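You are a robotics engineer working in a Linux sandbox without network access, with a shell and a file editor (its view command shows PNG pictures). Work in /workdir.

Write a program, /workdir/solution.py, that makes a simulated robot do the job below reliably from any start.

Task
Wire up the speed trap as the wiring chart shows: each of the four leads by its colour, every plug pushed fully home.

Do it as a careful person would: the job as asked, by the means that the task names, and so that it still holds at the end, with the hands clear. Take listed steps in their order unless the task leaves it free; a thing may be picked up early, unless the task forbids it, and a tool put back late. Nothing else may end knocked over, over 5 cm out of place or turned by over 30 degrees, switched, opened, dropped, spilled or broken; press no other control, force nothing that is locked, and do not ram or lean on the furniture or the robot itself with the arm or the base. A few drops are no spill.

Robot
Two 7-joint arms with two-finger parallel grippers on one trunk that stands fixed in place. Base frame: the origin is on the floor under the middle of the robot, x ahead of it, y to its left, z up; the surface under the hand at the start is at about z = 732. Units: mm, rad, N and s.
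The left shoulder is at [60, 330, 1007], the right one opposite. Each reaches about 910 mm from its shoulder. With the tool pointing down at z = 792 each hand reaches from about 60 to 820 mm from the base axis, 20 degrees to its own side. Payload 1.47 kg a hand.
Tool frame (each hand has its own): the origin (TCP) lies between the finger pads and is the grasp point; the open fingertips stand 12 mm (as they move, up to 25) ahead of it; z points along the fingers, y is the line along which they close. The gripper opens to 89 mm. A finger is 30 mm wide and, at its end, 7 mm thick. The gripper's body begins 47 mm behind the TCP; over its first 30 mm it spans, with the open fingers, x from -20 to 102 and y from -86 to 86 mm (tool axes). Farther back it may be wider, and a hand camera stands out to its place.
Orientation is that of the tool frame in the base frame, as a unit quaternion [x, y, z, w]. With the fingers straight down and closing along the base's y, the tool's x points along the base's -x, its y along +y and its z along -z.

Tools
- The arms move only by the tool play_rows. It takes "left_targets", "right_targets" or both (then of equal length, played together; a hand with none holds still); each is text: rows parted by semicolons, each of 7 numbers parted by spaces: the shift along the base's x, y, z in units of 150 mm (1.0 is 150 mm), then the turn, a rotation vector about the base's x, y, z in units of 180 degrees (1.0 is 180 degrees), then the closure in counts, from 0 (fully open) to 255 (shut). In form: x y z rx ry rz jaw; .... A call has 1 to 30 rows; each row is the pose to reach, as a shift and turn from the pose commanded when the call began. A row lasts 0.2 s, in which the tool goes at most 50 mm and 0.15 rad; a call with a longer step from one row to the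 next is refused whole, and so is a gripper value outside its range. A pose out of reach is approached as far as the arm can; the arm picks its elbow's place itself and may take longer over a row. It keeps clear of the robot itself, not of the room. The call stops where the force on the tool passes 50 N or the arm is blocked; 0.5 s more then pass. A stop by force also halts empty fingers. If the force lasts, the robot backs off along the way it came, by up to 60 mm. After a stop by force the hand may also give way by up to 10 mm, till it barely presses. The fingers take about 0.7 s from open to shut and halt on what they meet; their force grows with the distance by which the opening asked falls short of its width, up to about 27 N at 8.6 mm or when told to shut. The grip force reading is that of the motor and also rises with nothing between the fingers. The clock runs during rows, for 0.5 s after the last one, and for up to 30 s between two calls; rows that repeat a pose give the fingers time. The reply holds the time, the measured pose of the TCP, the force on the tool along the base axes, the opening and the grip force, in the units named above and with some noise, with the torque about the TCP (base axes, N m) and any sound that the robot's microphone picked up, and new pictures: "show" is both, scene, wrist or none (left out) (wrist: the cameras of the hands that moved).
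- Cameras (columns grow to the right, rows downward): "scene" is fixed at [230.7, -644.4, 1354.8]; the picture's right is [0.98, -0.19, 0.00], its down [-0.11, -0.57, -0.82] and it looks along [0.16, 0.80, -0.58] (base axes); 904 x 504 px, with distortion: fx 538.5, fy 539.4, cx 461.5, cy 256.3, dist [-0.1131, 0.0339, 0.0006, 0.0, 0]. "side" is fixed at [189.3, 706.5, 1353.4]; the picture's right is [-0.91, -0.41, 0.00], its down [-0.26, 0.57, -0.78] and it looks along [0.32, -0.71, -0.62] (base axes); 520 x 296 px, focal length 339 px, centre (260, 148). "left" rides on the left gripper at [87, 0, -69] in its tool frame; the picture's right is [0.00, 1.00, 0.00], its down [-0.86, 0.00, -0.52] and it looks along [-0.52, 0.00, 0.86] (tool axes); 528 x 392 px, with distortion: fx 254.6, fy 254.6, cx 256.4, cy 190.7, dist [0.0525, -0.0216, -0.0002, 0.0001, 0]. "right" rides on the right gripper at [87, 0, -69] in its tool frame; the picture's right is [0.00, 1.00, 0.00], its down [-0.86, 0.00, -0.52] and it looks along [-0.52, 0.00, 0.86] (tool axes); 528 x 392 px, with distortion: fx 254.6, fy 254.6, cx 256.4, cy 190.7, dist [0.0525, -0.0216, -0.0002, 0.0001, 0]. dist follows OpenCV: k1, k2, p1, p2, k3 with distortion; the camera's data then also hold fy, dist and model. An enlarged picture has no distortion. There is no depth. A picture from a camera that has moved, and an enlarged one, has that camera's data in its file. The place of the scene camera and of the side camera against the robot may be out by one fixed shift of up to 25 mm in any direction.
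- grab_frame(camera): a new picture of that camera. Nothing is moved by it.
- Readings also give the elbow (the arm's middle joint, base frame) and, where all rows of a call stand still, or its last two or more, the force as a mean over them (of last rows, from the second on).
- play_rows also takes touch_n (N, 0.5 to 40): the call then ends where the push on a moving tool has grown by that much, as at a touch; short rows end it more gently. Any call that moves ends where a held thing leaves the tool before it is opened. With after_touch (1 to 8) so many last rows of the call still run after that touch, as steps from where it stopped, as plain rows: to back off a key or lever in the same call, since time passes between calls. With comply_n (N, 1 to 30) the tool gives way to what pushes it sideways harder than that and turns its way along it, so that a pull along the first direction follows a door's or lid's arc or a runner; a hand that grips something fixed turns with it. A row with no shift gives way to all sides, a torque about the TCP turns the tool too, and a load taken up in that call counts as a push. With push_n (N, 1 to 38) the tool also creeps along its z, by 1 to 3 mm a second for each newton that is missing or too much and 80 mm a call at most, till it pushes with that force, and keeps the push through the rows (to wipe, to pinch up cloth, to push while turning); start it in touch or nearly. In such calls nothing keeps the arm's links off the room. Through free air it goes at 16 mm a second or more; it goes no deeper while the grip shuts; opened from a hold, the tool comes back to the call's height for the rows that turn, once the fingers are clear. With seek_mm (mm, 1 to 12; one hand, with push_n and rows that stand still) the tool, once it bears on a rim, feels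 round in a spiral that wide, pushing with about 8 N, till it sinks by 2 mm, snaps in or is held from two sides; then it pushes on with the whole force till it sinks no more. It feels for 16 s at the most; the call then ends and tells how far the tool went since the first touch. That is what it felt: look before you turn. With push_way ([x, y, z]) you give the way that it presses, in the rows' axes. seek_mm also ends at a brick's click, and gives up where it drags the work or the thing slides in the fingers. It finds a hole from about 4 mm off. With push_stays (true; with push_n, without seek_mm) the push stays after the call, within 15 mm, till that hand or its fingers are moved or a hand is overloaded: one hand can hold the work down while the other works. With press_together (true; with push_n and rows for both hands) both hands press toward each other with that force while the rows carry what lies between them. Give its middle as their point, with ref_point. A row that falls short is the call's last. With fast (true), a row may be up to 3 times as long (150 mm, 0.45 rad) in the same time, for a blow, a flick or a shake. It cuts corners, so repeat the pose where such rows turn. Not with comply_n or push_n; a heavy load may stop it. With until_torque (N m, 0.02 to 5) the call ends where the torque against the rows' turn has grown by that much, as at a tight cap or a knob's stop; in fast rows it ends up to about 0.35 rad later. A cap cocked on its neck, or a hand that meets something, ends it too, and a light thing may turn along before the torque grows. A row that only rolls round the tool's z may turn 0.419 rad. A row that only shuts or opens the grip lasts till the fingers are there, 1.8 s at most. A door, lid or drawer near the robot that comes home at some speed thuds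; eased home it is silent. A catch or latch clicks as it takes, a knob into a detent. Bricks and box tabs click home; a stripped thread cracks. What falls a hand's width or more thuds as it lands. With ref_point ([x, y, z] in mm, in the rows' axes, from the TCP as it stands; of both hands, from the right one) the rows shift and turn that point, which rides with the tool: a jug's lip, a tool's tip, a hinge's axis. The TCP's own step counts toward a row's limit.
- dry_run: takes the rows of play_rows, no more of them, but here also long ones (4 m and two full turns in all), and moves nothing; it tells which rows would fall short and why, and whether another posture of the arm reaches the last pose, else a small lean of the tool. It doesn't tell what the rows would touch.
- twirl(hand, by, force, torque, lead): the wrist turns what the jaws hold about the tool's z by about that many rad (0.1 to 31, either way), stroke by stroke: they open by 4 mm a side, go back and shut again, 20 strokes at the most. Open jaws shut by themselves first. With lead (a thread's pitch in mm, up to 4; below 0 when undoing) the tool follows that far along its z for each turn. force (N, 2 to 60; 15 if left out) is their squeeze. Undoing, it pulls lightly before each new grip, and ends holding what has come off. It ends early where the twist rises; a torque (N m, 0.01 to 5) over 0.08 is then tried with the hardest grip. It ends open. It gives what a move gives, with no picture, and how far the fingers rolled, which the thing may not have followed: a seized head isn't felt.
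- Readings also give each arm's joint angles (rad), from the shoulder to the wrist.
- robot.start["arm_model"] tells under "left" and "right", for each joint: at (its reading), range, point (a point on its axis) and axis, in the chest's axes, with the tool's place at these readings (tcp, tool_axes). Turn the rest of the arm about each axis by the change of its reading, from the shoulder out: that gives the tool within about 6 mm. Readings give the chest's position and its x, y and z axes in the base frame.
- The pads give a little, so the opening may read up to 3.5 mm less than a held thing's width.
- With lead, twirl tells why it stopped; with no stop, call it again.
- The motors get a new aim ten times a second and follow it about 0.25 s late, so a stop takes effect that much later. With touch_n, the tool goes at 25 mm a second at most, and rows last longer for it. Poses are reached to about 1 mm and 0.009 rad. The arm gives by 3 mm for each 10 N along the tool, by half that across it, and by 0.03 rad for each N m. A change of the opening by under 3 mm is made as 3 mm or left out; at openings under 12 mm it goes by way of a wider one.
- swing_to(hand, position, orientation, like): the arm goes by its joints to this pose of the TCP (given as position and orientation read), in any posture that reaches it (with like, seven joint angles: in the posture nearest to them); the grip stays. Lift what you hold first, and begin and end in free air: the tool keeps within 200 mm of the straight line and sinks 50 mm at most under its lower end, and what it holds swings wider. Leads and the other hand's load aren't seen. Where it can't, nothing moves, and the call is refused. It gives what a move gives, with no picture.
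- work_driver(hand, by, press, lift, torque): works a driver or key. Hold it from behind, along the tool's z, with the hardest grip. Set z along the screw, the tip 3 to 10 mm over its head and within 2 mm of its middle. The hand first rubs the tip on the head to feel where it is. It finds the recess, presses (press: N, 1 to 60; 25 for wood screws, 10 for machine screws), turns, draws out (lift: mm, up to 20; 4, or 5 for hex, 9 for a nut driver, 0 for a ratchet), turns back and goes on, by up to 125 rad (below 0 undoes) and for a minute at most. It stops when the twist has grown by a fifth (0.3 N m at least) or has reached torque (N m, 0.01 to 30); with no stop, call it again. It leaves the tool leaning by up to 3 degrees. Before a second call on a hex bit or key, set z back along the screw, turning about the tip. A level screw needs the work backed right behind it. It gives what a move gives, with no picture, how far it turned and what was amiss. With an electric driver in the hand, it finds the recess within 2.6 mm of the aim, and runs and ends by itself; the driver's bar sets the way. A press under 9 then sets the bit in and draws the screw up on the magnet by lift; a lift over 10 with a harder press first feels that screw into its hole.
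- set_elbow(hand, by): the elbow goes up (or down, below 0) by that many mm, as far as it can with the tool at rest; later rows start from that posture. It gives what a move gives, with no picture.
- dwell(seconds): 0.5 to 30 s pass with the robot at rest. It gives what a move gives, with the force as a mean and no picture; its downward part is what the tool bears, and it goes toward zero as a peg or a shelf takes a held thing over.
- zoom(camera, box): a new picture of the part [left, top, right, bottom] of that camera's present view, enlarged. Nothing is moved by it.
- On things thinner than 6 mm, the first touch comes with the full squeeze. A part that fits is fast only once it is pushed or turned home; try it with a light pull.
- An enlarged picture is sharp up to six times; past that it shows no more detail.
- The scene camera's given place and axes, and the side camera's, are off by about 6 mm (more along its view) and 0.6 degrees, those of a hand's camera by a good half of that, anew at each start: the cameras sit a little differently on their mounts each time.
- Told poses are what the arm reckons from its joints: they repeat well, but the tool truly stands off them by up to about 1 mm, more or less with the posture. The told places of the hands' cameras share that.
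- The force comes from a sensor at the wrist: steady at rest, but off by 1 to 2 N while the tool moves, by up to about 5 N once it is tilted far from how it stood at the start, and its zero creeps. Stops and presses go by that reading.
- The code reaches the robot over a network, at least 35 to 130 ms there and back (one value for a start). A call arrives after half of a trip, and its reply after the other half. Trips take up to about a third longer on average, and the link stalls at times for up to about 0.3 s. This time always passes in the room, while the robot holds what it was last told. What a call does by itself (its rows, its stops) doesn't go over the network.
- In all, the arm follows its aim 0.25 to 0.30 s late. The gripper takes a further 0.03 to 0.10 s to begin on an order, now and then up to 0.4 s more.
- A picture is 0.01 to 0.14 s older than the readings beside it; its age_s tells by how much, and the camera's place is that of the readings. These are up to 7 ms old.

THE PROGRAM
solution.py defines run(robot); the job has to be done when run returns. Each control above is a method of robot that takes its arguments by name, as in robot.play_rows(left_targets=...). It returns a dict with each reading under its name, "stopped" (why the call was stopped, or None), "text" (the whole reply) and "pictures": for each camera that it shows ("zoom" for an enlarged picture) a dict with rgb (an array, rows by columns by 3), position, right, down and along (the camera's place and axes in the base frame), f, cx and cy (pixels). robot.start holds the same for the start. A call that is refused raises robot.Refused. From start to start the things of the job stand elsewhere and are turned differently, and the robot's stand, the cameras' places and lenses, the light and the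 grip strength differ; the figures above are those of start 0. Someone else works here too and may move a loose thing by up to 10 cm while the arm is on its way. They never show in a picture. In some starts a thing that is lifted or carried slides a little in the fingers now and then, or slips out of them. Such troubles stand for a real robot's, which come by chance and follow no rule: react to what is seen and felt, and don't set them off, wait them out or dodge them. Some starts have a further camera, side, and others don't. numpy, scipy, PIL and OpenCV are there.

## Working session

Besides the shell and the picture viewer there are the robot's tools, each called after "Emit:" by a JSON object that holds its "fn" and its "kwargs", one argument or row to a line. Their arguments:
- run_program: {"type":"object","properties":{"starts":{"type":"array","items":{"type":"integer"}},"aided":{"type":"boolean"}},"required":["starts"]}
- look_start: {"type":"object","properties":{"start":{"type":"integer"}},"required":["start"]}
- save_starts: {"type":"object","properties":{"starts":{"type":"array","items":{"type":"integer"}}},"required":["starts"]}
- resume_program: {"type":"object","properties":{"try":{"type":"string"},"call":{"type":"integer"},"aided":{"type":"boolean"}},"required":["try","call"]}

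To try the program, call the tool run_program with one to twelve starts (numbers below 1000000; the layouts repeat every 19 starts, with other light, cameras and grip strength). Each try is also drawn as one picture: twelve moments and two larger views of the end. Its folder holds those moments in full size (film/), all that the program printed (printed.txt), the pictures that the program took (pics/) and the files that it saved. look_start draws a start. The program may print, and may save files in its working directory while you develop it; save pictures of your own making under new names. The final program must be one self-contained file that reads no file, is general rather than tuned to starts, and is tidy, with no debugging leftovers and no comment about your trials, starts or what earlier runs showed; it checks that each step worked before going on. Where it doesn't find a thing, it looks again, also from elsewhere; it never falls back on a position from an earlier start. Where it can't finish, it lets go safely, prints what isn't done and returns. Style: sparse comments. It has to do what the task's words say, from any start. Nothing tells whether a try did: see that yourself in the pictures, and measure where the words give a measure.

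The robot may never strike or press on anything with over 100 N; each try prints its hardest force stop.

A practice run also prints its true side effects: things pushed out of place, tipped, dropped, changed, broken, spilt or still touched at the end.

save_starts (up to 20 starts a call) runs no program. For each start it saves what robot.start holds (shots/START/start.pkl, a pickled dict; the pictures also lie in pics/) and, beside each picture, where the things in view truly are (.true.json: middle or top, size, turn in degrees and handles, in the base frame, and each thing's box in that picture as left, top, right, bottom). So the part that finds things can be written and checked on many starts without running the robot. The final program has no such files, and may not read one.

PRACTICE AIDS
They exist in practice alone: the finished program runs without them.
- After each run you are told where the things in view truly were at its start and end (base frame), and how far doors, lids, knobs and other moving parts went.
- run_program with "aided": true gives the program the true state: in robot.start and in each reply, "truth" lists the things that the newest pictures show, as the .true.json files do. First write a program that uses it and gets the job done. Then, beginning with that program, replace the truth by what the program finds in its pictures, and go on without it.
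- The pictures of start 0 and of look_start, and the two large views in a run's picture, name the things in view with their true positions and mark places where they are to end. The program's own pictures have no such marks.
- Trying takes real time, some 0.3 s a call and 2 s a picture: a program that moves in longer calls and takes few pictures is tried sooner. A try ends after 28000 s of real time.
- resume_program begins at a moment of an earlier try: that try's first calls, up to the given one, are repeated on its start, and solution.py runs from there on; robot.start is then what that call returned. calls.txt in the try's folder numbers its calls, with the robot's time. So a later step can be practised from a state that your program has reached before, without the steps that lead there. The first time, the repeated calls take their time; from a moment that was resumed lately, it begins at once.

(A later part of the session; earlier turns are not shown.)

```bash
cd /workdir && sed -n 1,420p solution.py
```

```text
"""Wires up the speed trap.

The hand cameras find the sockets and leads. A plug that can't be gripped is first slid free with the
fingertips; then it is gripped from above, carried to its socket and pushed home.
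"""
from collections import namedtuple

import cv2
import numpy as np
from scipy import ndimage as ndi
from scipy.optimize import least_squares
from scipy.sparse import coo_matrix
from scipy.sparse.csgraph import dijkstra
from scipy.spatial.transform import Rotation

X, Y, UP = np.eye(3)
DOWN = np.diag([-1.0, 1.0, -1.0])
SURFACE = 732.0
TIPS = 25.0  # how far the nearly shut fingertips stand ahead of the TCP

# The hand camera in the tool frame, as built.
MOUNT_AT = np.array([86.7, 0.0, -69.5])
MOUNT_AXES = np.array([[0.0, -0.8558, -0.5173], [1.0, 0.0, 0.0], [0.0, -0.5173, 0.8558]])
PICTURE = np.array([528, 392])
GIVE = np.array([0.42, 0.3, 0.25])  # how far the arm yields to a push, in mm/N
# A hand's errors: a shift and a turn of its camera, in the camera's axes, and those of the seven joint readings.
NO_FIX = np.zeros(13)


class Trouble(Exception):
    """A step didn't work out."""


def turn(vector):
    return Rotation.from_rotvec(vector).as_matrix()


def rx(angle):
    return turn(angle * X)


def ry(angle):
    return turn(angle * Y)


def rz(angle):
    return turn(angle * UP)


def unit(v):
    return v / np.maximum(np.linalg.norm(v, axis=-1, keepdims=True), 1e-9)


def heading(v):
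    return float(np.arctan2(v[1], v[0]))


def angle_between(a, b):
    return Rotation.from_matrix(a @ b.T).magnitude()


def between(a, b, share):
    """The pose that share of the way from a to b."""
    spin = Rotation.from_matrix(b[1] @ a[1].T).as_rotvec()
    return a[0] + share * (b[0] - a[0]), turn(share * spin) @ a[1]


def ramp(x, low, high):
    return np.clip((x - low) / (high - low), 0, 1)


def corners(xs, ys, zs):
    return np.array([[x, y, z] for x in xs for y in ys for z in zs], float)


def at_height(point, z):
    return np.array([point[0], point[1], z], float)


def counts(opening):
    """Closure count for an opening in mm."""
    return int(round(np.interp(opening, [0, 6, 12, 18.9, 26.1, 36.9, 54, 88.8],
                               [255, 240, 220, 200, 180, 150, 100, 0])))


def tips(opening):
    """How far the fingertips stand ahead of the TCP."""
    return np.sqrt(60 ** 2 - (opening / 2 - 7) ** 2) - 35


def joint_screws(start, name, joints):
    """How the hand moves with each joint: rows of a turn and a shift, in the base frame."""
    model = start["arm_model"][name]
    axes, origin = np.array(start["chest axes"], float).T, np.array(start["chest position"], float)
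    screws = []
    for axis, point, change in zip(model["axis"], model["point"], joints - model["at"]):
        axis, point = unit(axes @ axis), axes @ point + origin
        screws.append(np.r_[axis, np.cross(point, axis)])
        step = turn(change * axis)
        axes, origin = step @ axes, step @ (origin - point) + point
    return np.array(screws)


def trued(at, axes, screws, fix):
    """A told pose without the errors of the joint readings."""
    spin, shift = np.split(fix[6:] @ screws, 2)
    return at + np.cross(spin, at) + shift, turn(spin) @ axes


class Frame:
    """An upright frame, given in the base frame."""

    def __init__(self, origin=(0, 0, 0), yaw=0.0):
        self.origin, self.yaw, self.axes = np.array(origin, float), yaw, rz(yaw)

    def base(self, local):
        return self.origin + np.asarray(local, float) @ self.axes.T

    def local(self, points):
        return (np.asarray(points, float) - self.origin) @ self.axes


class View:
    """A hand camera's picture, placed in a frame."""

    def __init__(self, picture, frame=Frame(), fix=NO_FIX, opening=89.0):
        self.picture, self.rgb, self.opening = picture, picture["rgb"], opening
        u, _, v = np.linalg.svd(np.array([picture[k] for k in ("right", "down", "along")], float).T)
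        at, axes = trued(np.array(picture["position"], float), u @ v, picture["screws"], fix)
        self.mount_at, self.mount_axes = frame.local(at), frame.axes.T @ axes
        self.at = self.mount_at + self.mount_axes @ fix[:3]
        self.axes = self.mount_axes @ turn(fix[3:6])
        self.f = np.array([picture["f"], picture.get("fy", picture["f"])], float)
        self.centre = np.array([picture["cx"], picture["cy"]], float)
        self.dist = np.array(picture.get("dist", np.zeros(5)), float)

    def project(self, points):
        c = (np.asarray(points, float) - self.at) @ self.axes
        depth = np.maximum(c[..., 2], 1e-3)
        x, y = c[..., 0] / depth, c[..., 1] / depth
        r = x * x + y * y
        if self.dist.any():
            k1, k2, p1, p2, k3 = self.dist
            g = 1 + r * (k1 + r * (k2 + r * k3))
            x, y = x * g + 2 * p1 * x * y + p2 * (r + 2 * x * x), y * g + p1 * (r + 2 * y * y) + 2 * p2 * x * y
        uv = np.stack([x, y], -1) * self.f + self.centre
        return np.where((r > 2.2)[..., None], -1e4, uv)

    def rays(self, uv):
        uv = np.asarray(uv, float)
        n = cv2.undistortPoints(((uv - self.centre) / self.f).reshape(-1, 1, 2), np.eye(3), self.dist)
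        n = n.reshape(uv.shape)
        return unit(np.concatenate([n, np.ones_like(n[..., :1])], -1) @ self.axes.T)

    def on_level(self, uv, z):
        d = self.rays(uv)
        return self.at + d * ((z - self.at[2]) / np.minimum(d[..., 2], -1e-3))[..., None]

    def shade(self, solids):
        """The pixels that convex solids, given by their corners, cover."""
        mask = np.zeros(self.rgb.shape[:2], np.uint8)
        for points in solids:
            c = (points - self.at) @ self.axes
            uv = c[:, :2] / np.maximum(c[:, 2:], 10) * self.f + self.centre
            cv2.fillConvexPoly(mask, cv2.convexHull(np.round(uv).astype(np.int32)), 1)
        return mask > 0

    def fingers(self, margin=1.5):
        """The pixels that the camera's own fingers cover."""
        axes, inner, tip = self.mount_axes @ MOUNT_AXES.T, self.opening / 2, tips(self.opening)
        parts = [corners((-16 - margin, 16 + margin), (s * (inner - margin), s * (inner + thick + margin)), zs)
                 for s in (1, -1) for thick, zs in ((7, (tip + margin, tip - 12)), (14, (tip - 11, tip - 50)))]
        return self.shade([self.mount_at + (p - MOUNT_AT) @ axes.T for p in parts])

    def sample(self, image, points, outside=0.0):
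        """Values of an image at a 2-D array of points."""
        uv = self.project(points).astype(np.float32)
        return cv2.remap(image, uv[..., 0], uv[..., 1], cv2.INTER_LINEAR,
                         borderMode=cv2.BORDER_CONSTANT, borderValue=(outside,) * 4)


class Hand:
    """An arm with its camera. Poses and forces are in its frame: the units' frame, once it has seen them."""

    def __init__(self, robot, name):
        self.robot, self.name = robot, name
        self.side = 1 if name == "left" else -1
        self.jaw = 0
        self.frame, self.fix, self.sockets, self.socket_pictures = Frame(), NO_FIX, None, []
        self.offsets, self.zero = [], np.zeros(3)
        self.read(robot.start)
        self.lens = self.view(robot.start["pictures"][name]).picture
        self.match(self.lens)

    def read(self, reply):
        get = lambda key: reply[f"{self.name}_{key}"]
        self.told_at = np.array(get("position"), float)
        self.told_axes = Rotation.from_quat(get("orientation")).as_matrix()
        self.told_force = np.array(get("contact_force"), float)
        self.opening = float(get("gripper_width"))
        self.joints = np.array(get("joint angles"), float)
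        self.screws = joint_screws(self.robot.start, self.name, self.joints)

    def match(self, picture):
        """Ties the pose readings to the camera's place, by which everything is measured."""
        view = View(picture)
        self.offsets.append(self.told_at - view.at + view.axes @ MOUNT_AXES.T @ MOUNT_AT)
        self.bias = np.median(self.offsets, axis=0)

    def pose(self, fix):
        return trued(self.told_at - self.bias, self.told_axes, self.screws, fix)

    @property
    def at(self):
        return self.frame.local(self.pose(self.fix)[0])

    @property
    def axes(self):
        return self.frame.axes.T @ self.pose(self.fix)[1]

    @property
    def force(self):
        return (self.told_force - self.zero) @ self.frame.axes

    def tare(self):
        self.zero = self.told_force

    def view(self, picture):
        return View({**picture, "screws": self.screws}, self.frame, self.fix, self.opening)

    def look(self):
        view = self.view(self.robot.grab_frame(camera=self.name)["pictures"][self.name])
        self.match(view.picture)
        return view

    def zoom(self, box):
        return self.view(self.robot.zoom(camera=self.name, box=[int(round(b)) for b in box])["pictures"]["zoom"])

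    def zoom_on(self, point, times):
        right, down, along = (self.told_axes @ MOUNT_AXES).T
        place = self.told_at - self.bias + self.told_axes @ MOUNT_AT
        camera = self.view({**self.lens, "position": place, "right": right, "down": down, "along": along})
        half = PICTURE / times / 2
        uv = np.clip(camera.project(point), half, PICTURE - half)
        return self.zoom(np.r_[uv - half, uv + half])

    def rows(self, poses):
        here, turned = self.at, self.axes
        steps = [np.r_[self.frame.axes @ (at - here) / 150,
                       self.frame.axes @ Rotation.from_matrix(axes @ turned.T).as_rotvec() / np.pi]
                 for at, axes in poses]
        return ";".join(" ".join(f"{v:.6f}" for v in step) + f" {self.jaw}" for step in steps)

    def can_reach(self, poses):
        reply = self.robot.dry_run(**{f"{self.name}_targets": self.rows(poses)})
        return not reply.get(f"{self.name} hand would fall short")

    def go(self, at=None, axes=None, **options):
        return move({self: (self.at if at is None else at, self.axes if axes is None else axes)}, **options)

    def swing(self, at, axes, like):
        """Goes to a pose by the joints, into the posture nearest to like; tells whether there was a way."""
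        turned = Rotation.from_matrix(self.frame.axes @ axes).as_quat()
        try:
            self.read(self.robot.swing_to(hand=self.name, position=self.frame.base(at).tolist(),
                                          orientation=turned.tolist(), like=list(like)))
        except self.robot.Refused:
            return False
        return True

    def relax(self):
        """Gives way until nothing pushes on the tool any more."""
        for _ in range(5):
            if np.linalg.norm(self.force) < 2:
                break
            self.go(self.at + GIVE * self.force)

    def reach(self, at, axes=None, **options):
        """As go, but the pose has to be reached."""
        axes = self.axes if axes is None else axes
        self.go(at, axes, **options)
        self.expect(at, axes)

    def expect(self, at, axes):
        if np.linalg.norm(at - self.at) > 6 or angle_between(axes, self.axes) > 0.06:
            raise Trouble(f"the {self.name} hand fell short")


def move(goals, step=45.0, spin=0.14, hold=0, opening=None, **options):
    """Moves one or both hands straight to their poses and returns the last reply."""
    starts = {h: (h.at, h.axes) for h in goals}
    n = max(1, *(int(np.ceil(max(np.linalg.norm(at - h.at) / step, angle_between(axes, h.axes) / spin)))
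                 for h, (at, axes) in goals.items()))
    shares = [min(k / n, 1.0) for k in range(1, n + hold + 1)]
    for first in range(0, len(shares), 28):
        targets = {}
        for h, goal in goals.items():
            if opening is not None:
                h.jaw = counts(opening)
            targets[f"{h.name}_targets"] = h.rows([between(starts[h], goal, s) for s in shares[first:first + 28]])
        reply = next(iter(goals)).robot.play_rows(**targets, **options)
        for h in goals:
            h.read(reply)
        if reply["stopped"]:
            break
    return reply


def heard_snap(reply):
    return any("snap" in line for line in reply["text"].splitlines() if line.startswith("heard"))


def aim(target, distance, axes, row=150):
    """The tool pose with these axes whose camera sees the target at that distance and picture row."""
    ray = axes @ MOUNT_AXES @ unit(np.array([0.0, (row - 191) / 255, 1.0]))
    return target - distance * ray - axes @ MOUNT_AT, axes


# The units' frame has its origin on the table under the timer's middle socket, x into the units
# and y along their row.
SOCKETS = {"battery OUT": 158, "timer POWER": 84, "timer SYNC": 42, "timer START": 0, "timer STOP": -42,
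           "timer COIL": -84, "trap COIL": -165, "trap GATE A": -240, "trap GATE B": -320}
ROW = np.array(list(SOCKETS.values()), float)
SOCKET_HEIGHT = 36.0
HOLES = corners([0], ROW, [SOCKET_HEIGHT])
RING = 8.6
TOUCHING = TIPS + 0.2


def rough_panel(views):
    """The purple timer's lower front edge, or None."""
    points = []
    for view in views:
        h, s, v = cv2.split(cv2.cvtColor(cv2.GaussianBlur(view.rgb, (3, 3), 0), cv2.COLOR_RGB2HSV))
        mask = ((h > 128) & (h < 160) & (s > 70) & (v > 25)).astype(np.uint8)
        mask = cv2.morphologyEx(mask, cv2.MORPH_OPEN, np.ones((3, 3), np.uint8))
        _, labels, stats, _ = cv2.connectedComponentsWithStats(mask)
        rows, columns = np.nonzero((stats[labels, 4] > 400) & (labels > 0))
        if len(rows):
            points.append(view.on_level(np.c_[columns, rows], SURFACE))
    if not points:
        return None
    points = np.vstack(points)
    best = None
    for yaw in np.radians(np.arange(-25, 26)):
        depth, along, _ = (points @ rz(yaw)).T
        front = np.percentile(depth, 0.2)
        edge = along[depth < front + 6]
        if best is None or len(edge) > best[0]:
            best = len(edge), yaw, front, np.percentile(edge, [1, 99])
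    _, yaw, front, ends = best
    if not 150 < ends[1] - ends[0] < 260:
        return None
    return Frame(rz(yaw) @ [front, ends.mean(), SURFACE], yaw)


def fit_ring(view, centre, panel):
    """The middle of a socket's white ring near centre, or None."""
    grey = view.rgb.min(-1).astype(np.float32)
    angles = np.linspace(0, 2 * np.pi, 48, endpoint=False)
    radii = np.arange(5.8, 11.5, 0.1)
    basis = np.c_[np.ones(48), np.cos(angles), np.sin(angles)]
    spokes = basis[:, 1:] @ panel.axes[:, 1:].T
    k = np.arange(48)
    for _ in range(3):
        profile = view.sample(grey, centre + spokes[:, None] * radii[None, :, None])
        profile = ndi.gaussian_filter1d(profile, 3, axis=1)
        i = profile[:, 8:-8].argmax(1) + 8
        inner, peak, outer = profile[k, i - 1], profile[k, i], profile[k, i + 1]
        radius = radii[i] + 0.1 * np.clip(0.5 * (inner - outer) / np.minimum(inner - 2 * peak + outer, -1e-6), -1, 1)
        contrast = peak - np.maximum(profile[:, :10].min(1), profile[:, -10:].min(1))
        seen = contrast > max(5, 0.4 * np.median(contrast))
        if seen.sum() < 30:
            return None
        weight = seen * 1.0
        for _ in range(5):
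            circle = np.linalg.lstsq(basis * weight[:, None], radius * weight, rcond=None)[0]
            error = radius - basis @ circle
            weight = seen / np.hypot(1, error / 0.2)
        centre = centre + panel.axes[:, 1:] @ circle[1:]
    if (seen & (abs(error) < 0.45)).sum() < 38 or abs(circle[0] - RING) > 1:
        return None
    return centre


def find_rings(view, panel):
    """The middles of the socket rings in a view, placed on the units' face."""
    cell = 0.5
    ys, zs = np.arange(ROW[-1] - 60, ROW[0] + 60, cell), np.arange(0, 72, cell)
    y, z = np.meshgrid(ys, zs)
    face = view.sample(view.rgb, panel.base(np.stack([0 * y, y, z], -1))).min(-1)
    r = np.hypot(*np.mgrid[-24:25, -24:25]) * cell
    parts = [np.exp(-0.5 * ((r - RING) / 0.7) ** 2), (r > 4.8) & (r < 6.6), (r > 10.4) & (r < 11.9)]
    pattern = sum(w * p / p.sum() for w, p in zip((1, -0.7, -0.3), parts)).astype(np.float32)
    score = np.pad(cv2.matchTemplate(np.log(face.astype(np.float32) + 15), pattern, cv2.TM_CCOEFF_NORMED), 24)
    peaks = np.argwhere((score == ndi.maximum_filter(score, 30)) & (score > 0.35))
    rings = [fit_ring(view, panel.base([0, ys[j], zs[i]]), panel) for i, j in peaks]
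    return np.reshape([ring for ring in rings if ring is not None], (-1, 3))


def name_rings(views, panel):
    """For each view that shows sockets: its picture, their numbers and the rays to them in the camera's axes."""
    rings = [find_rings(view, panel) for view in views]
    shifts = np.arange(-60, 61)
    misses = abs(panel.local(np.vstack(rings))[:, 1, None, None] - shifts[:, None] - ROW).min(-1)
    row = ROW + shifts[np.exp(-(misses / 6) ** 2).sum(0).argmax()]
    sights = []
    for view, middles in zip(views, rings):
        near, numbers = np.nonzero(abs(panel.local(middles)[:, 1, None] - row) < 15)
        if len(near):
            sights.append((view.picture, numbers, unit((middles[near] - view.at) @ view.axes)))
    return sights


def adjust(hand, panel, slack, on_table=False):
    """Fits the hand's errors, its frame and the sockets' places to its pictures; tells whether they agree to slack mm.

    on_table says that the fingertips touch the table.
    """
    sights = name_rings([View(picture, fix=hand.fix) for picture in hand.socket_pictures], panel)
```

Emit:
{"fn": "run_program", "kwargs": {
  "starts": [563673,697396,580186,562992,632723,731771,236841,230306,637800,592790,784691,764875]
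}}

```text
start 563673: the program ran to its end; ended at 711 s after 440 calls; force stops 0; side effects: none; picture: runs/027_start563673/film.png
truly, at the start (base frame, mm): yellow lead middle [226.0, 54.0, 735.0]; yellow plug middle [222.0, 282.0, 738.0], turned 8.0 degrees; yellow plug middle [231.0, -174.0, 738.0], turned 20.0 degrees; blue lead middle [354.0, 22.0, 735.0]; blue plug middle [331.0, 257.0, 738.0], turned 11.0 degrees; blue plug middle [378.0, -213.0, 738.0], turned 12.0 degrees; red lead middle [324.0, 23.0, 735.0]; red plug middle [318.0, 178.0, 738.0], turned 177.0 degrees; red plug middle [331.0, -133.0, 738.0], turned 107.0 degrees; black lead middle [414.0, 101.0, 735.0]; black plug middle [434.0, 255.0, 738.0], turned 145.0 degrees; black plug middle [393.0, -54.0, 738.0], turned 19.0 degrees; new coil middle [360.0, -400.0, 755.0], turned -82.0 degrees; scrap tray middle [500.0, -400.0, 746.0], turned -90.0 degrees; wiring chart middle [784.0, 40.0, 923.0], turned -90.0 degrees
truly, at the end (base frame, mm): yellow lead middle [350.0, 1.0, 749.0]; yellow plug middle [458.0, 122.0, 768.0], turned -86.0 degrees; yellow plug middle [458.0, -118.0, 768.0], turned -98.0 degrees; blue lead middle [353.0, -59.0, 748.0]; blue plug middle [458.0, 80.0, 768.0], turned -83.0 degrees; blue plug middle [458.0, -198.0, 768.0], turned -100.0 degrees; red lead middle [373.0, 1.0, 754.0]; red plug middle [456.0, 38.0, 768.0], turned -99.0 degrees; red plug middle [456.0, -43.0, 768.0], turned 91.0 degrees; black lead middle [371.0, 235.0, 760.0]; black plug middle [456.0, 280.0, 768.0], turned -87.0 degrees; black plug middle [456.0, 206.0, 768.0], turned 91.0 degrees; new coil middle [360.0, -400.0, 755.0], turned -82.0 degrees; clamp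 nut middle [464.0, -620.0, 804.0], turned -90.0 degrees; scrap tray middle [500.0, -400.0, 746.0], turned -90.0 degrees; clamp bridge middle [510.0, -620.0, 802.0], turned -90.0 degrees
All four leads are plugged in.

start 697396: the program ran to its end; ended at 823 s after 495 calls; force stops 0; side effects: none; picture: runs/027_start697396/film.png
truly, at the start (base frame, mm): yellow lead middle [357.0, -32.0, 735.0]; yellow plug middle [329.0, 193.0, 738.0], turned 17.0 degrees; yellow plug middle [345.0, -258.0, 738.0], turned 0.0 degrees; blue lead middle [413.0, -123.0, 735.0]; blue plug middle [408.0, 113.0, 738.0], turned 9.0 degrees; blue plug middle [418.0, -359.0, 738.0], turned 44.0 degrees; red lead middle [335.0, -114.0, 735.0]; red plug middle [337.0, 42.0, 738.0], turned 13.0 degrees; red plug middle [329.0, -270.0, 738.0], turned 172.0 degrees; black lead middle [374.0, 98.0, 735.0]; black plug middle [394.0, 252.0, 738.0], turned 172.0 degrees; black plug middle [354.0, -57.0, 738.0], turned -11.0 degrees; wiring chart middle [785.0, -9.0, 923.0], turned -90.0 degrees; new coil middle [360.0, -450.0, 755.0], turned -82.0 degrees; scrap tray middle [500.0, -450.0, 746.0], turned -90.0 degrees
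truly, at the end (base frame, mm): yellow lead middle [351.0, -49.0, 749.0]; yellow plug middle [458.0, 72.0, 768.0], turned -111.0 degrees; yellow plug middle [458.0, -168.0, 768.0], turned -104.0 degrees; blue lead middle [354.0, -112.0, 747.0]; blue plug middle [458.0, 30.0, 768.0], turned 95.0 degrees; blue plug middle [458.0, -248.0, 768.0], turned -100.0 degrees; red lead middle [370.0, -54.0, 761.0]; red plug middle [456.0, -12.0, 768.0], turned -90.0 degrees; red plug middle [456.0, -93.0, 769.0], turned -90.0 degrees; black lead middle [372.0, 197.0, 755.0]; black plug middle [456.0, 230.0, 769.0], turned 102.0 degrees; black plug middle [456.0, 156.0, 768.0], turned -87.0 degrees; new coil middle [360.0, -450.0, 755.0], turned -82.0 degrees; scrap tray middle [500.0, -450.0, 746.0], turned -90.0 degrees; clamp nut middle [464.0, -670.0, 804.0], turned -90.0 degrees; clamp bridge middle [510.0, -670.0, 802.0], turned -90.0 degrees
Trying again: the cable is caught.
All four leads are plugged in.

start 580186: the program ran to its end; ended at 962 s after 535 calls; force stops 0; side effects: none; picture: runs/027_start580186/film.png
truly, at the start (base frame, mm): yellow lead middle [417.0, -202.0, 734.0]; yellow plug middle [460.0, 23.0, 738.0], turned 172.0 degrees; yellow plug middle [376.0, -426.0, 736.0], turned -5.0 degrees; blue lead middle [395.0, -182.0, 736.0]; blue plug middle [381.0, 54.0, 738.0], turned 5.0 degrees; blue plug middle [413.0, -418.0, 737.0], turned -149.0 degrees; red lead middle [406.0, -194.0, 736.0]; red plug middle [342.0, -53.0, 738.0], turned 30.0 degrees; red plug middle [445.0, -343.0, 738.0], turned -171.0 degrees; black lead middle [384.0, -11.0, 735.0]; black plug middle [333.0, 136.0, 738.0], turned 180.0 degrees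; black plug middle [434.0, -158.0, 738.0], turned 12.0 degrees; new coil middle [410.0, -550.0, 755.0], turned -82.0 degrees; scrap tray middle [550.0, -550.0, 746.0], turned -90.0 degrees; clamp nut middle [514.0, -770.0, 804.0], turned -90.0 degrees
truly, at the end (base frame, mm): yellow lead middle [401.0, -152.0, 749.0]; yellow plug middle [508.0, -28.0, 768.0], turned -96.0 degrees; yellow plug middle [508.0, -268.0, 768.0], turned 94.0 degrees; blue lead middle [403.0, -205.0, 749.0]; blue plug middle [508.0, -70.0, 768.0], turned 90.0 degrees; blue plug middle [508.0, -348.0, 768.0], turned -71.0 degrees; red lead middle [423.0, -149.0, 752.0]; red plug middle [506.0, -112.0, 768.0], turned -93.0 degrees; red plug middle [506.0, -193.0, 768.0], turned 81.0 degrees; black lead middle [423.0, 89.0, 751.0]; black plug middle [506.0, 130.0, 768.0], turned -95.0 degrees; black plug middle [506.0, 56.0, 769.0], turned 72.0 degrees; new coil middle [410.0, -550.0, 755.0], turned -82.0 degrees; scrap tray middle [550.0, -550.0, 746.0], turned -90.0 degrees; clamp nut middle [514.0, -770.0, 804.0], turned -90.0 degrees
All four leads are plugged in.

start 562992: the program ran to its end; ended at 727 s after 447 calls; force stops 0; side effects: none; picture: runs/027_start562992/film.png
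truly, at the start (base frame, mm): yellow lead middle [260.0, -110.0, 735.0]; yellow plug middle [262.0, 118.0, 738.0], turned 6.0 degrees; yellow plug middle [257.0, -338.0, 738.0], turned 18.0 degrees; blue lead middle [391.0, -88.0, 735.0]; blue plug middle [413.0, 147.0, 738.0], turned 163.0 degrees; blue plug middle [366.0, -323.0, 738.0], turned 6.0 degrees; red lead middle [402.0, -119.0, 737.0]; red plug middle [368.0, 33.0, 738.0], turned 12.0 degrees; red plug middle [427.0, -273.0, 738.0], turned -175.0 degrees; black lead middle [345.0, 4.0, 735.0]; black plug middle [309.0, 155.0, 738.0], turned -176.0 degrees; black plug middle [363.0, -150.0, 738.0], turned 8.0 degrees; scrap tray middle [500.0, -500.0, 746.0], turned -90.0 degrees; wiring chart middle [784.0, -60.0, 923.0], turned -90.0 degrees; new coil middle [360.0, -500.0, 755.0], turned -82.0 degrees
truly, at the end (base frame, mm): yellow lead middle [351.0, -99.0, 751.0]; yellow plug middle [458.0, 22.0, 768.0], turned 91.0 degrees; yellow plug middle [458.0, -218.0, 768.0], turned 79.0 degrees; blue lead middle [353.0, -159.0, 747.0]; blue plug middle [458.0, -20.0, 768.0], turned 71.0 degrees; blue plug middle [458.0, -298.0, 768.0], turned -163.0 degrees; red lead middle [373.0, -98.0, 754.0]; red plug middle [456.0, -62.0, 768.0], turned -98.0 degrees; red plug middle [456.0, -143.0, 768.0], turned -89.0 degrees; black lead middle [372.0, 147.0, 755.0]; black plug middle [456.0, 180.0, 768.0], turned -101.0 degrees; black plug middle [456.0, 106.0, 768.0], turned -85.0 degrees; new coil middle [360.0, -500.0, 755.0], turned -82.0 degrees; scrap tray middle [500.0, -500.0, 746.0], turned -90.0 degrees; clamp nut middle [464.0, -720.0, 804.0], turned -90.0 degrees; clamp bridge middle [510.0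, -720.0, 802.0], turned -90.0 degrees
All four leads are plugged in.

start 632723: the program ran to its end; ended at 690 s after 413 calls; force stops 0; side effects: none; picture: runs/027_start632723/film.png
truly, at the start (base frame, mm): yellow lead middle [235.0, 2.0, 735.0]; yellow plug middle [244.0, 229.0, 738.0], turned 4.0 degrees; yellow plug middle [226.0, -226.0, 738.0], turned 17.0 degrees; blue lead middle [325.0, -62.0, 735.0]; blue plug middle [281.0, 169.0, 738.0], turned 27.0 degrees; blue plug middle [372.0, -293.0, 738.0], turned 8.0 degrees; red lead middle [353.0, -50.0, 736.0]; red plug middle [346.0, 102.0, 738.0], turned 18.0 degrees; red plug middle [327.0, -202.0, 738.0], turned 176.0 degrees; black lead middle [405.0, 51.0, 735.0]; black plug middle [387.0, 206.0, 738.0], turned 159.0 degrees; black plug middle [423.0, -104.0, 738.0], turned 33.0 degrees
truly, at the end (base frame, mm): yellow lead middle [351.0, 1.0, 752.0]; yellow plug middle [458.0, 122.0, 768.0], turned 91.0 degrees; yellow plug middle [458.0, -118.0, 768.0], turned 86.0 degrees; blue lead middle [353.0, -61.0, 747.0]; blue plug middle [458.0, 80.0, 768.0], turned 80.0 degrees; blue plug middle [458.0, -198.0, 768.0], turned 98.0 degrees; red lead middle [372.0, 0.0, 754.0]; red plug middle [456.0, 38.0, 768.0], turned -91.0 degrees; red plug middle [456.0, -43.0, 768.0], turned -89.0 degrees; black lead middle [373.0, 249.0, 754.0]; black plug middle [456.0, 280.0, 768.0], turned 110.0 degrees; black plug middle [456.0, 206.0, 768.0], turned -84.0 degrees; new coil middle [360.0, -400.0, 755.0], turned -82.0 degrees; clamp nut middle [464.0, -620.0, 804.0], turned -90.0 degrees; scrap tray middle [500.0, -400.0, 746.0], turned -90.0 degrees; clamp bridge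 middle [510.0, -620.0, 802.0], turned -90.0 degrees
All four leads are plugged in.

start 731771: the program ran to its end; ended at 776 s after 481 calls; force stops 0; side effects: none; picture: runs/027_start731771/film.png
truly, at the start (base frame, mm): yellow lead middle [269.0, -102.0, 734.0]; yellow plug middle [267.0, 126.0, 738.0], turned 179.0 degrees; blue lead middle [344.0, -86.0, 735.0]; blue plug middle [306.0, 147.0, 738.0], turned 11.0 degrees; blue plug middle [389.0, -318.0, 738.0], turned -149.0 degrees; red lead middle [364.0, -43.0, 735.0]; red plug middle [348.0, 112.0, 738.0], turned -179.0 degrees; red plug middle [378.0, -198.0, 738.0], turned 32.0 degrees; black lead middle [405.0, 62.0, 735.0]; black plug middle [427.0, 216.0, 738.0], turned 147.0 degrees; black plug middle [384.0, -93.0, 738.0], turned 3.0 degrees; new coil middle [360.0, -450.0, 755.0], turned -82.0 degrees; scrap tray middle [500.0, -450.0, 746.0], turned -90.0 degrees; wiring chart middle [784.0, -10.0, 923.0], turned -90.0 degrees
truly, at the end (base frame, mm): yellow lead middle [350.0, -49.0, 749.0]; yellow plug middle [458.0, 72.0, 768.0], turned -84.0 degrees; yellow plug middle [458.0, -168.0, 768.0], turned -89.0 degrees; blue lead middle [353.0, -110.0, 748.0]; blue plug middle [458.0, 30.0, 768.0], turned -81.0 degrees; blue plug middle [458.0, -248.0, 768.0], turned -91.0 degrees; red lead middle [372.0, -48.0, 753.0]; red plug middle [456.0, -12.0, 768.0], turned -94.0 degrees; red plug middle [456.0, -93.0, 768.0], turned -90.0 degrees; black lead middle [372.0, 195.0, 755.0]; black plug middle [456.0, 230.0, 768.0], turned -102.0 degrees; black plug middle [456.0, 156.0, 768.0], turned -92.0 degrees; new coil middle [360.0, -450.0, 755.0], turned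 -82.0 degrees; scrap tray middle [500.0, -450.0, 746.0], turned -90.0 degrees; clamp nut middle [464.0, -670.0, 804.0], turned -90.0 degrees; clamp bridge middle [510.0, -670.0, 802.0], turned -90.0 degrees
Trying again: the cable is caught.
All four leads are plugged in.

start 236841: the program ran to its end; ended at 661 s after 420 calls; force stops 0; side effects: none; picture: runs/027_start236841/film.png
truly, at the start (base frame, mm): yellow lead middle [235.0, -3.0, 735.0]; yellow plug middle [230.0, 225.0, 738.0], turned 8.0 degrees; yellow plug middle [240.0, -231.0, 738.0], turned 20.0 degrees; blue lead middle [333.0, -32.0, 735.0]; blue plug middle [283.0, 199.0, 738.0], turned 18.0 degrees; blue plug middle [383.0, -262.0, 738.0], turned 19.0 degrees; red lead middle [314.0, -125.0, 735.0]; red plug middle [322.0, 31.0, 738.0], turned 172.0 degrees; red plug middle [307.0, -280.0, 738.0], turned 102.0 degrees; black lead middle [380.0, -7.0, 735.0]; black plug middle [354.0, 146.0, 738.0], turned 162.0 degrees; black plug middle [406.0, -161.0, 738.0], turned 36.0 degrees; wiring chart middle [788.0, -17.0, 923.0], turned -91.0 degrees
truly, at the end (base frame, mm): yellow lead middle [351.0, -49.0, 751.0]; yellow plug middle [458.0, 72.0, 768.0], turned 91.0 degrees; yellow plug middle [458.0, -168.0, 768.0], turned -84.0 degrees; blue lead middle [353.0, -110.0, 748.0]; blue plug middle [458.0, 30.0, 768.0], turned -89.0 degrees; blue plug middle [458.0, -248.0, 768.0], turned 100.0 degrees; red lead middle [372.0, -49.0, 754.0]; red plug middle [456.0, -12.0, 768.0], turned -89.0 degrees; red plug middle [456.0, -93.0, 769.0], turned -84.0 degrees; black lead middle [372.0, 198.0, 755.0]; black plug middle [455.0, 230.0, 768.0], turned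 144.0 degrees; black plug middle [456.0, 156.0, 769.0], turned -84.0 degrees; new coil middle [360.0, -450.0, 755.0], turned -82.0 degrees; scrap tray middle [500.0, -450.0, 746.0], turned -90.0 degrees; clamp nut middle [464.0, -670.0, 804.0], turned -90.0 degrees; clamp bridge middle [510.0, -670.0, 802.0], turned -90.0 degrees
All four leads are plugged in.

start 230306: the program ran to its end; ended at 716 s after 429 calls; force stops 0; side effects: none; picture: runs/027_start230306/film.png
truly, at the start (base frame, mm): yellow lead middle [280.0, -70.0, 735.0]; yellow plug middle [282.0, 157.0, 738.0], turned 6.0 degrees; yellow plug middle [279.0, -298.0, 738.0], turned 19.0 degrees; blue lead middle [349.0, -194.0, 734.0]; blue plug middle [365.0, 42.0, 738.0], turned 174.0 degrees; blue plug middle [334.0, -429.0, 737.0], turned 19.0 degrees; red lead middle [419.0, -219.0, 735.0]; red plug middle [382.0, -68.0, 738.0], turned -175.0 degrees; red plug middle [455.0, -370.0, 738.0], turned 174.0 degrees; black lead middle [408.0, 5.0, 735.0]; black plug middle [367.0, 155.0, 738.0], turned 168.0 degrees; black plug middle [448.0, -146.0, 738.0], turned 42.0 degrees; new coil middle [410.0, -550.0, 755.0], turned -82.0 degrees; scrap tray middle [550.0, -550.0, 746.0], turned -90.0 degrees; clamp nut middle [514.0, -770.0, 804.0], turned -90.0 degrees
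truly, at the end (base frame, mm): yellow lead middle [401.0, -148.0, 752.0]; yellow plug middle [508.0, -28.0, 768.0], turned 88.0 degrees; yellow plug middle [508.0, -268.0, 768.0], turned -84.0 degrees; blue lead middle [404.0, -211.0, 747.0]; blue plug middle [508.0, -70.0, 768.0], turned -83.0 degrees; blue plug middle [508.0, -348.0, 768.0], turned 96.0 degrees; red lead middle [421.0, -150.0, 756.0]; red plug middle [506.0, -112.0, 769.0], turned -124.0 degrees; red plug middle [506.0, -193.0, 768.0], turned -87.0 degrees; black lead middle [422.0, 98.0, 755.0]; black plug middle [506.0, 130.0, 768.0], turned 95.0 degrees; black plug middle [506.0, 56.0, 769.0], turned -81.0 degrees; new coil middle [410.0, -550.0, 755.0], turned -82.0 degrees; scrap tray middle [550.0, -550.0, 746.0], turned -90.0 degrees; clamp nut middle [514.0, -770.0, 804.0], turned -90.0 degrees
All four leads are plugged in.

start 637800: the program ran to its end; ended at 678 s after 422 calls; force stops 0; side effects: none; picture: runs/027_start637800/film.png
truly, at the start (base frame, mm): yellow lead middle [284.0, 12.0, 735.0]; yellow plug middle [298.0, 240.0, 738.0], turned 3.0 degrees; yellow plug middle [271.0, -216.0, 738.0], turned 16.0 degrees; blue lead middle [390.0, 54.0, 735.0]; blue plug middle [351.0, 287.0, 738.0], turned 15.0 degrees; blue plug middle [429.0, -179.0, 738.0], turned 180.0 degrees; red lead middle [335.0, 50.0, 735.0]; red plug middle [323.0, 204.0, 738.0], turned -167.0 degrees; red plug middle [316.0, -103.0, 738.0], turned -7.0 degrees; black lead middle [488.0, 99.0, 735.0]; black plug middle [480.0, 255.0, 738.0], turned 156.0 degrees; black plug middle [495.0, -57.0, 738.0], turned 29.0 degrees; new coil middle [410.0, -400.0, 755.0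], turned -82.0 degrees; scrap tray middle [550.0, -400.0, 746.0], turned -90.0 degrees
truly, at the end (base frame, mm): yellow lead middle [400.0, 0.0, 749.0]; yellow plug middle [508.0, 122.0, 768.0], turned -88.0 degrees; blue lead middle [403.0, -60.0, 748.0]; blue plug middle [508.0, 80.0, 768.0], turned 88.0 degrees; blue plug middle [508.0, -198.0, 768.0], turned 90.0 degrees; red lead middle [422.0, 2.0, 753.0]; red plug middle [506.0, 38.0, 768.0], turned -90.0 degrees; black lead middle [421.0, 235.0, 761.0]; black plug middle [506.0, 280.0, 768.0], turned -82.0 degrees; black plug middle [506.0, 206.0, 768.0], turned 93.0 degrees; new coil middle [410.0, -400.0, 755.0], turned -82.0 degrees; clamp nut middle [514.0, -620.0, 804.0], turned -90.0 degrees; scrap tray middle [550.0, -400.0, 746.0], turned -90.0 degrees; clamp bridge middle [560.0, -620.0, 802.0], turned -90.0 degrees; burnt coil middle [560.0, -620.0, 765.0], turned -90.0 degrees; clamp nut middle [606.0, -620.0, 804.0], turned -90.0 degrees
All four leads are plugged in.

start 592790: the program ran to its end; ended at 824 s after 493 calls; force stops 0; side effects: none; picture: runs/027_start592790/film.png
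truly, at the start (base frame, mm): yellow lead middle [364.0, -123.0, 735.0]; yellow plug middle [394.0, 99.0, 738.0], turned 176.0 degrees; yellow plug middle [331.0, -347.0, 738.0], turned -13.0 degrees; blue lead middle [365.0, -63.0, 735.0]; blue plug middle [316.0, 167.0, 738.0], turned 15.0 degrees; blue plug middle [415.0, -294.0, 738.0], turned 162.0 degrees; red lead middle [363.0, -94.0, 736.0]; red plug middle [444.0, 37.0, 738.0], turned 150.0 degrees; red plug middle [320.0, -239.0, 738.0], turned 0.0 degrees; black lead middle [413.0, 23.0, 736.0]; black plug middle [438.0, 177.0, 738.0], turned -10.0 degrees; black plug middle [403.0, -132.0, 738.0], turned 178.0 degrees; wiring chart middle [782.0, -14.0, 923.0], turned -89.0 degrees; new coil middle [360.0, -450.0, 755.0], turned -82.0 degrees; scrap tray middle [500.0, -450.0, 746.0], turned -90.0 degrees
truly, at the end (base frame, mm): yellow lead middle [351.0, -52.0, 748.0]; yellow plug middle [458.0, 72.0, 768.0], turned -81.0 degrees; yellow plug middle [458.0, -168.0, 768.0], turned 94.0 degrees; blue lead middle [353.0, -105.0, 748.0]; blue plug middle [458.0, 30.0, 768.0], turned -73.0 degrees; blue plug middle [458.0, -248.0, 768.0], turned -95.0 degrees; red lead middle [372.0, -55.0, 757.0]; red plug middle [456.0, -12.0, 768.0], turned -93.0 degrees; red plug middle [456.0, -93.0, 768.0], turned 35.0 degrees; black lead middle [372.0, 181.0, 759.0]; black plug middle [456.0, 230.0, 768.0], turned -90.0 degrees; black plug middle [456.0, 156.0, 768.0], turned -96.0 degrees; new coil middle [360.0, -450.0, 755.0], turned -82.0 degrees; scrap tray middle [500.0, -450.0, 746.0], turned -90.0 degrees; clamp nut middle [464.0, -670.0, 804.0], turned -90.0 degrees; clamp bridge middle [510.0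, -670.0, 802.0], turned -90.0 degrees
All four leads are plugged in.

start 784691: the program ran to its end; ended at 749 s after 445 calls; force stops 0; side effects: none; picture: runs/027_start784691/film.png
truly, at the start (base frame, mm): yellow lead middle [345.0, -73.0, 735.0]; yellow plug middle [356.0, 155.0, 738.0], turned 6.0 degrees; yellow plug middle [334.0, -301.0, 738.0], turned 17.0 degrees; blue lead middle [275.0, -72.0, 735.0]; blue plug middle [292.0, 163.0, 738.0], turned 4.0 degrees; blue plug middle [258.0, -308.0, 738.0], turned 13.0 degrees; red lead middle [422.0, -20.0, 735.0]; red plug middle [430.0, 135.0, 738.0], turned 172.0 degrees; red plug middle [413.0, -176.0, 738.0], turned 98.0 degrees; black lead middle [396.0, 85.0, 735.0]; black plug middle [386.0, 240.0, 738.0], turned 157.0 degrees; black plug middle [407.0, -71.0, 738.0], turned 28.0 degrees
truly, at the end (base frame, mm): yellow lead middle [351.0, -57.0, 747.0]; yellow plug middle [458.0, 72.0, 768.0], turned -84.0 degrees; yellow plug middle [458.0, -168.0, 768.0], turned -97.0 degrees; blue lead middle [354.0, -106.0, 748.0]; blue plug middle [458.0, 30.0, 768.0], turned -66.0 degrees; blue plug middle [458.0, -248.0, 768.0], turned -94.0 degrees; red lead middle [372.0, -49.0, 756.0]; red plug middle [456.0, -12.0, 768.0], turned -92.0 degrees; red plug middle [456.0, -93.0, 768.0], turned 76.0 degrees; black lead middle [372.0, 197.0, 754.0]; black plug middle [456.0, 230.0, 768.0], turned -94.0 degrees; black plug middle [456.0, 156.0, 769.0], turned -85.0 degrees; new coil middle [360.0, -450.0, 755.0], turned -82.0 degrees; scrap tray middle [500.0, -450.0, 746.0], turned -90.0 degrees; clamp nut middle [464.0, -670.0, 804.0], turned -90.0 degrees; clamp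 bridge middle [510.0, -670.0, 802.0], turned -90.0 degrees
All four leads are plugged in.

start 764875: the program ran to its end; ended at 695 s after 426 calls; force stops 0; side effects: none; picture: runs/027_start764875/film.png
truly, at the start (base frame, mm): yellow lead middle [414.0, 40.0, 736.0]; yellow plug middle [390.0, 266.0, 738.0], turned 5.0 degrees; yellow plug middle [434.0, -186.0, 738.0], turned -176.0 degrees; blue lead middle [333.0, 63.0, 735.0]; blue plug middle [348.0, 298.0, 738.0], turned 2.0 degrees; blue plug middle [318.0, -173.0, 738.0], turned 4.0 degrees; red lead middle [414.0, 18.0, 735.0]; red plug middle [460.0, 166.0, 738.0], turned 168.0 degrees; red plug middle [370.0, -131.0, 738.0], turned 6.0 degrees; black lead middle [482.0, 147.0, 735.0]; black plug middle [446.0, 300.0, 738.0], turned -178.0 degrees; black plug middle [492.0, -8.0, 738.0], turned 15.0 degrees
truly, at the end (base frame, mm): yellow lead middle [406.0, 10.0, 748.0]; yellow plug middle [508.0, 122.0, 768.0], turned -89.0 degrees; yellow plug middle [508.0, -118.0, 768.0], turned -99.0 degrees; blue lead middle [403.0, -60.0, 748.0]; blue plug middle [508.0, 80.0, 768.0], turned 85.0 degrees; blue plug middle [508.0, -198.0, 768.0], turned 98.0 degrees; red lead middle [422.0, 0.0, 753.0]; red plug middle [506.0, 38.0, 768.0], turned -93.0 degrees; red plug middle [506.0, -43.0, 768.0], turned -84.0 degrees; black lead middle [419.0, 247.0, 756.0]; black plug middle [505.0, 280.0, 768.0], turned 105.0 degrees; black plug middle [505.0, 206.0, 769.0], turned -69.0 degrees; new coil middle [410.0, -400.0, 755.0], turned -82.0 degrees; clamp nut middle [514.0, -620.0, 804.0], turned -90.0 degrees; scrap tray middle [550.0, -400.0, 746.0], turned -90.0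 degrees; clamp bridge middle [560.0, -620.0, 802.0], turned -90.0 degrees
All four leads are plugged in.
```

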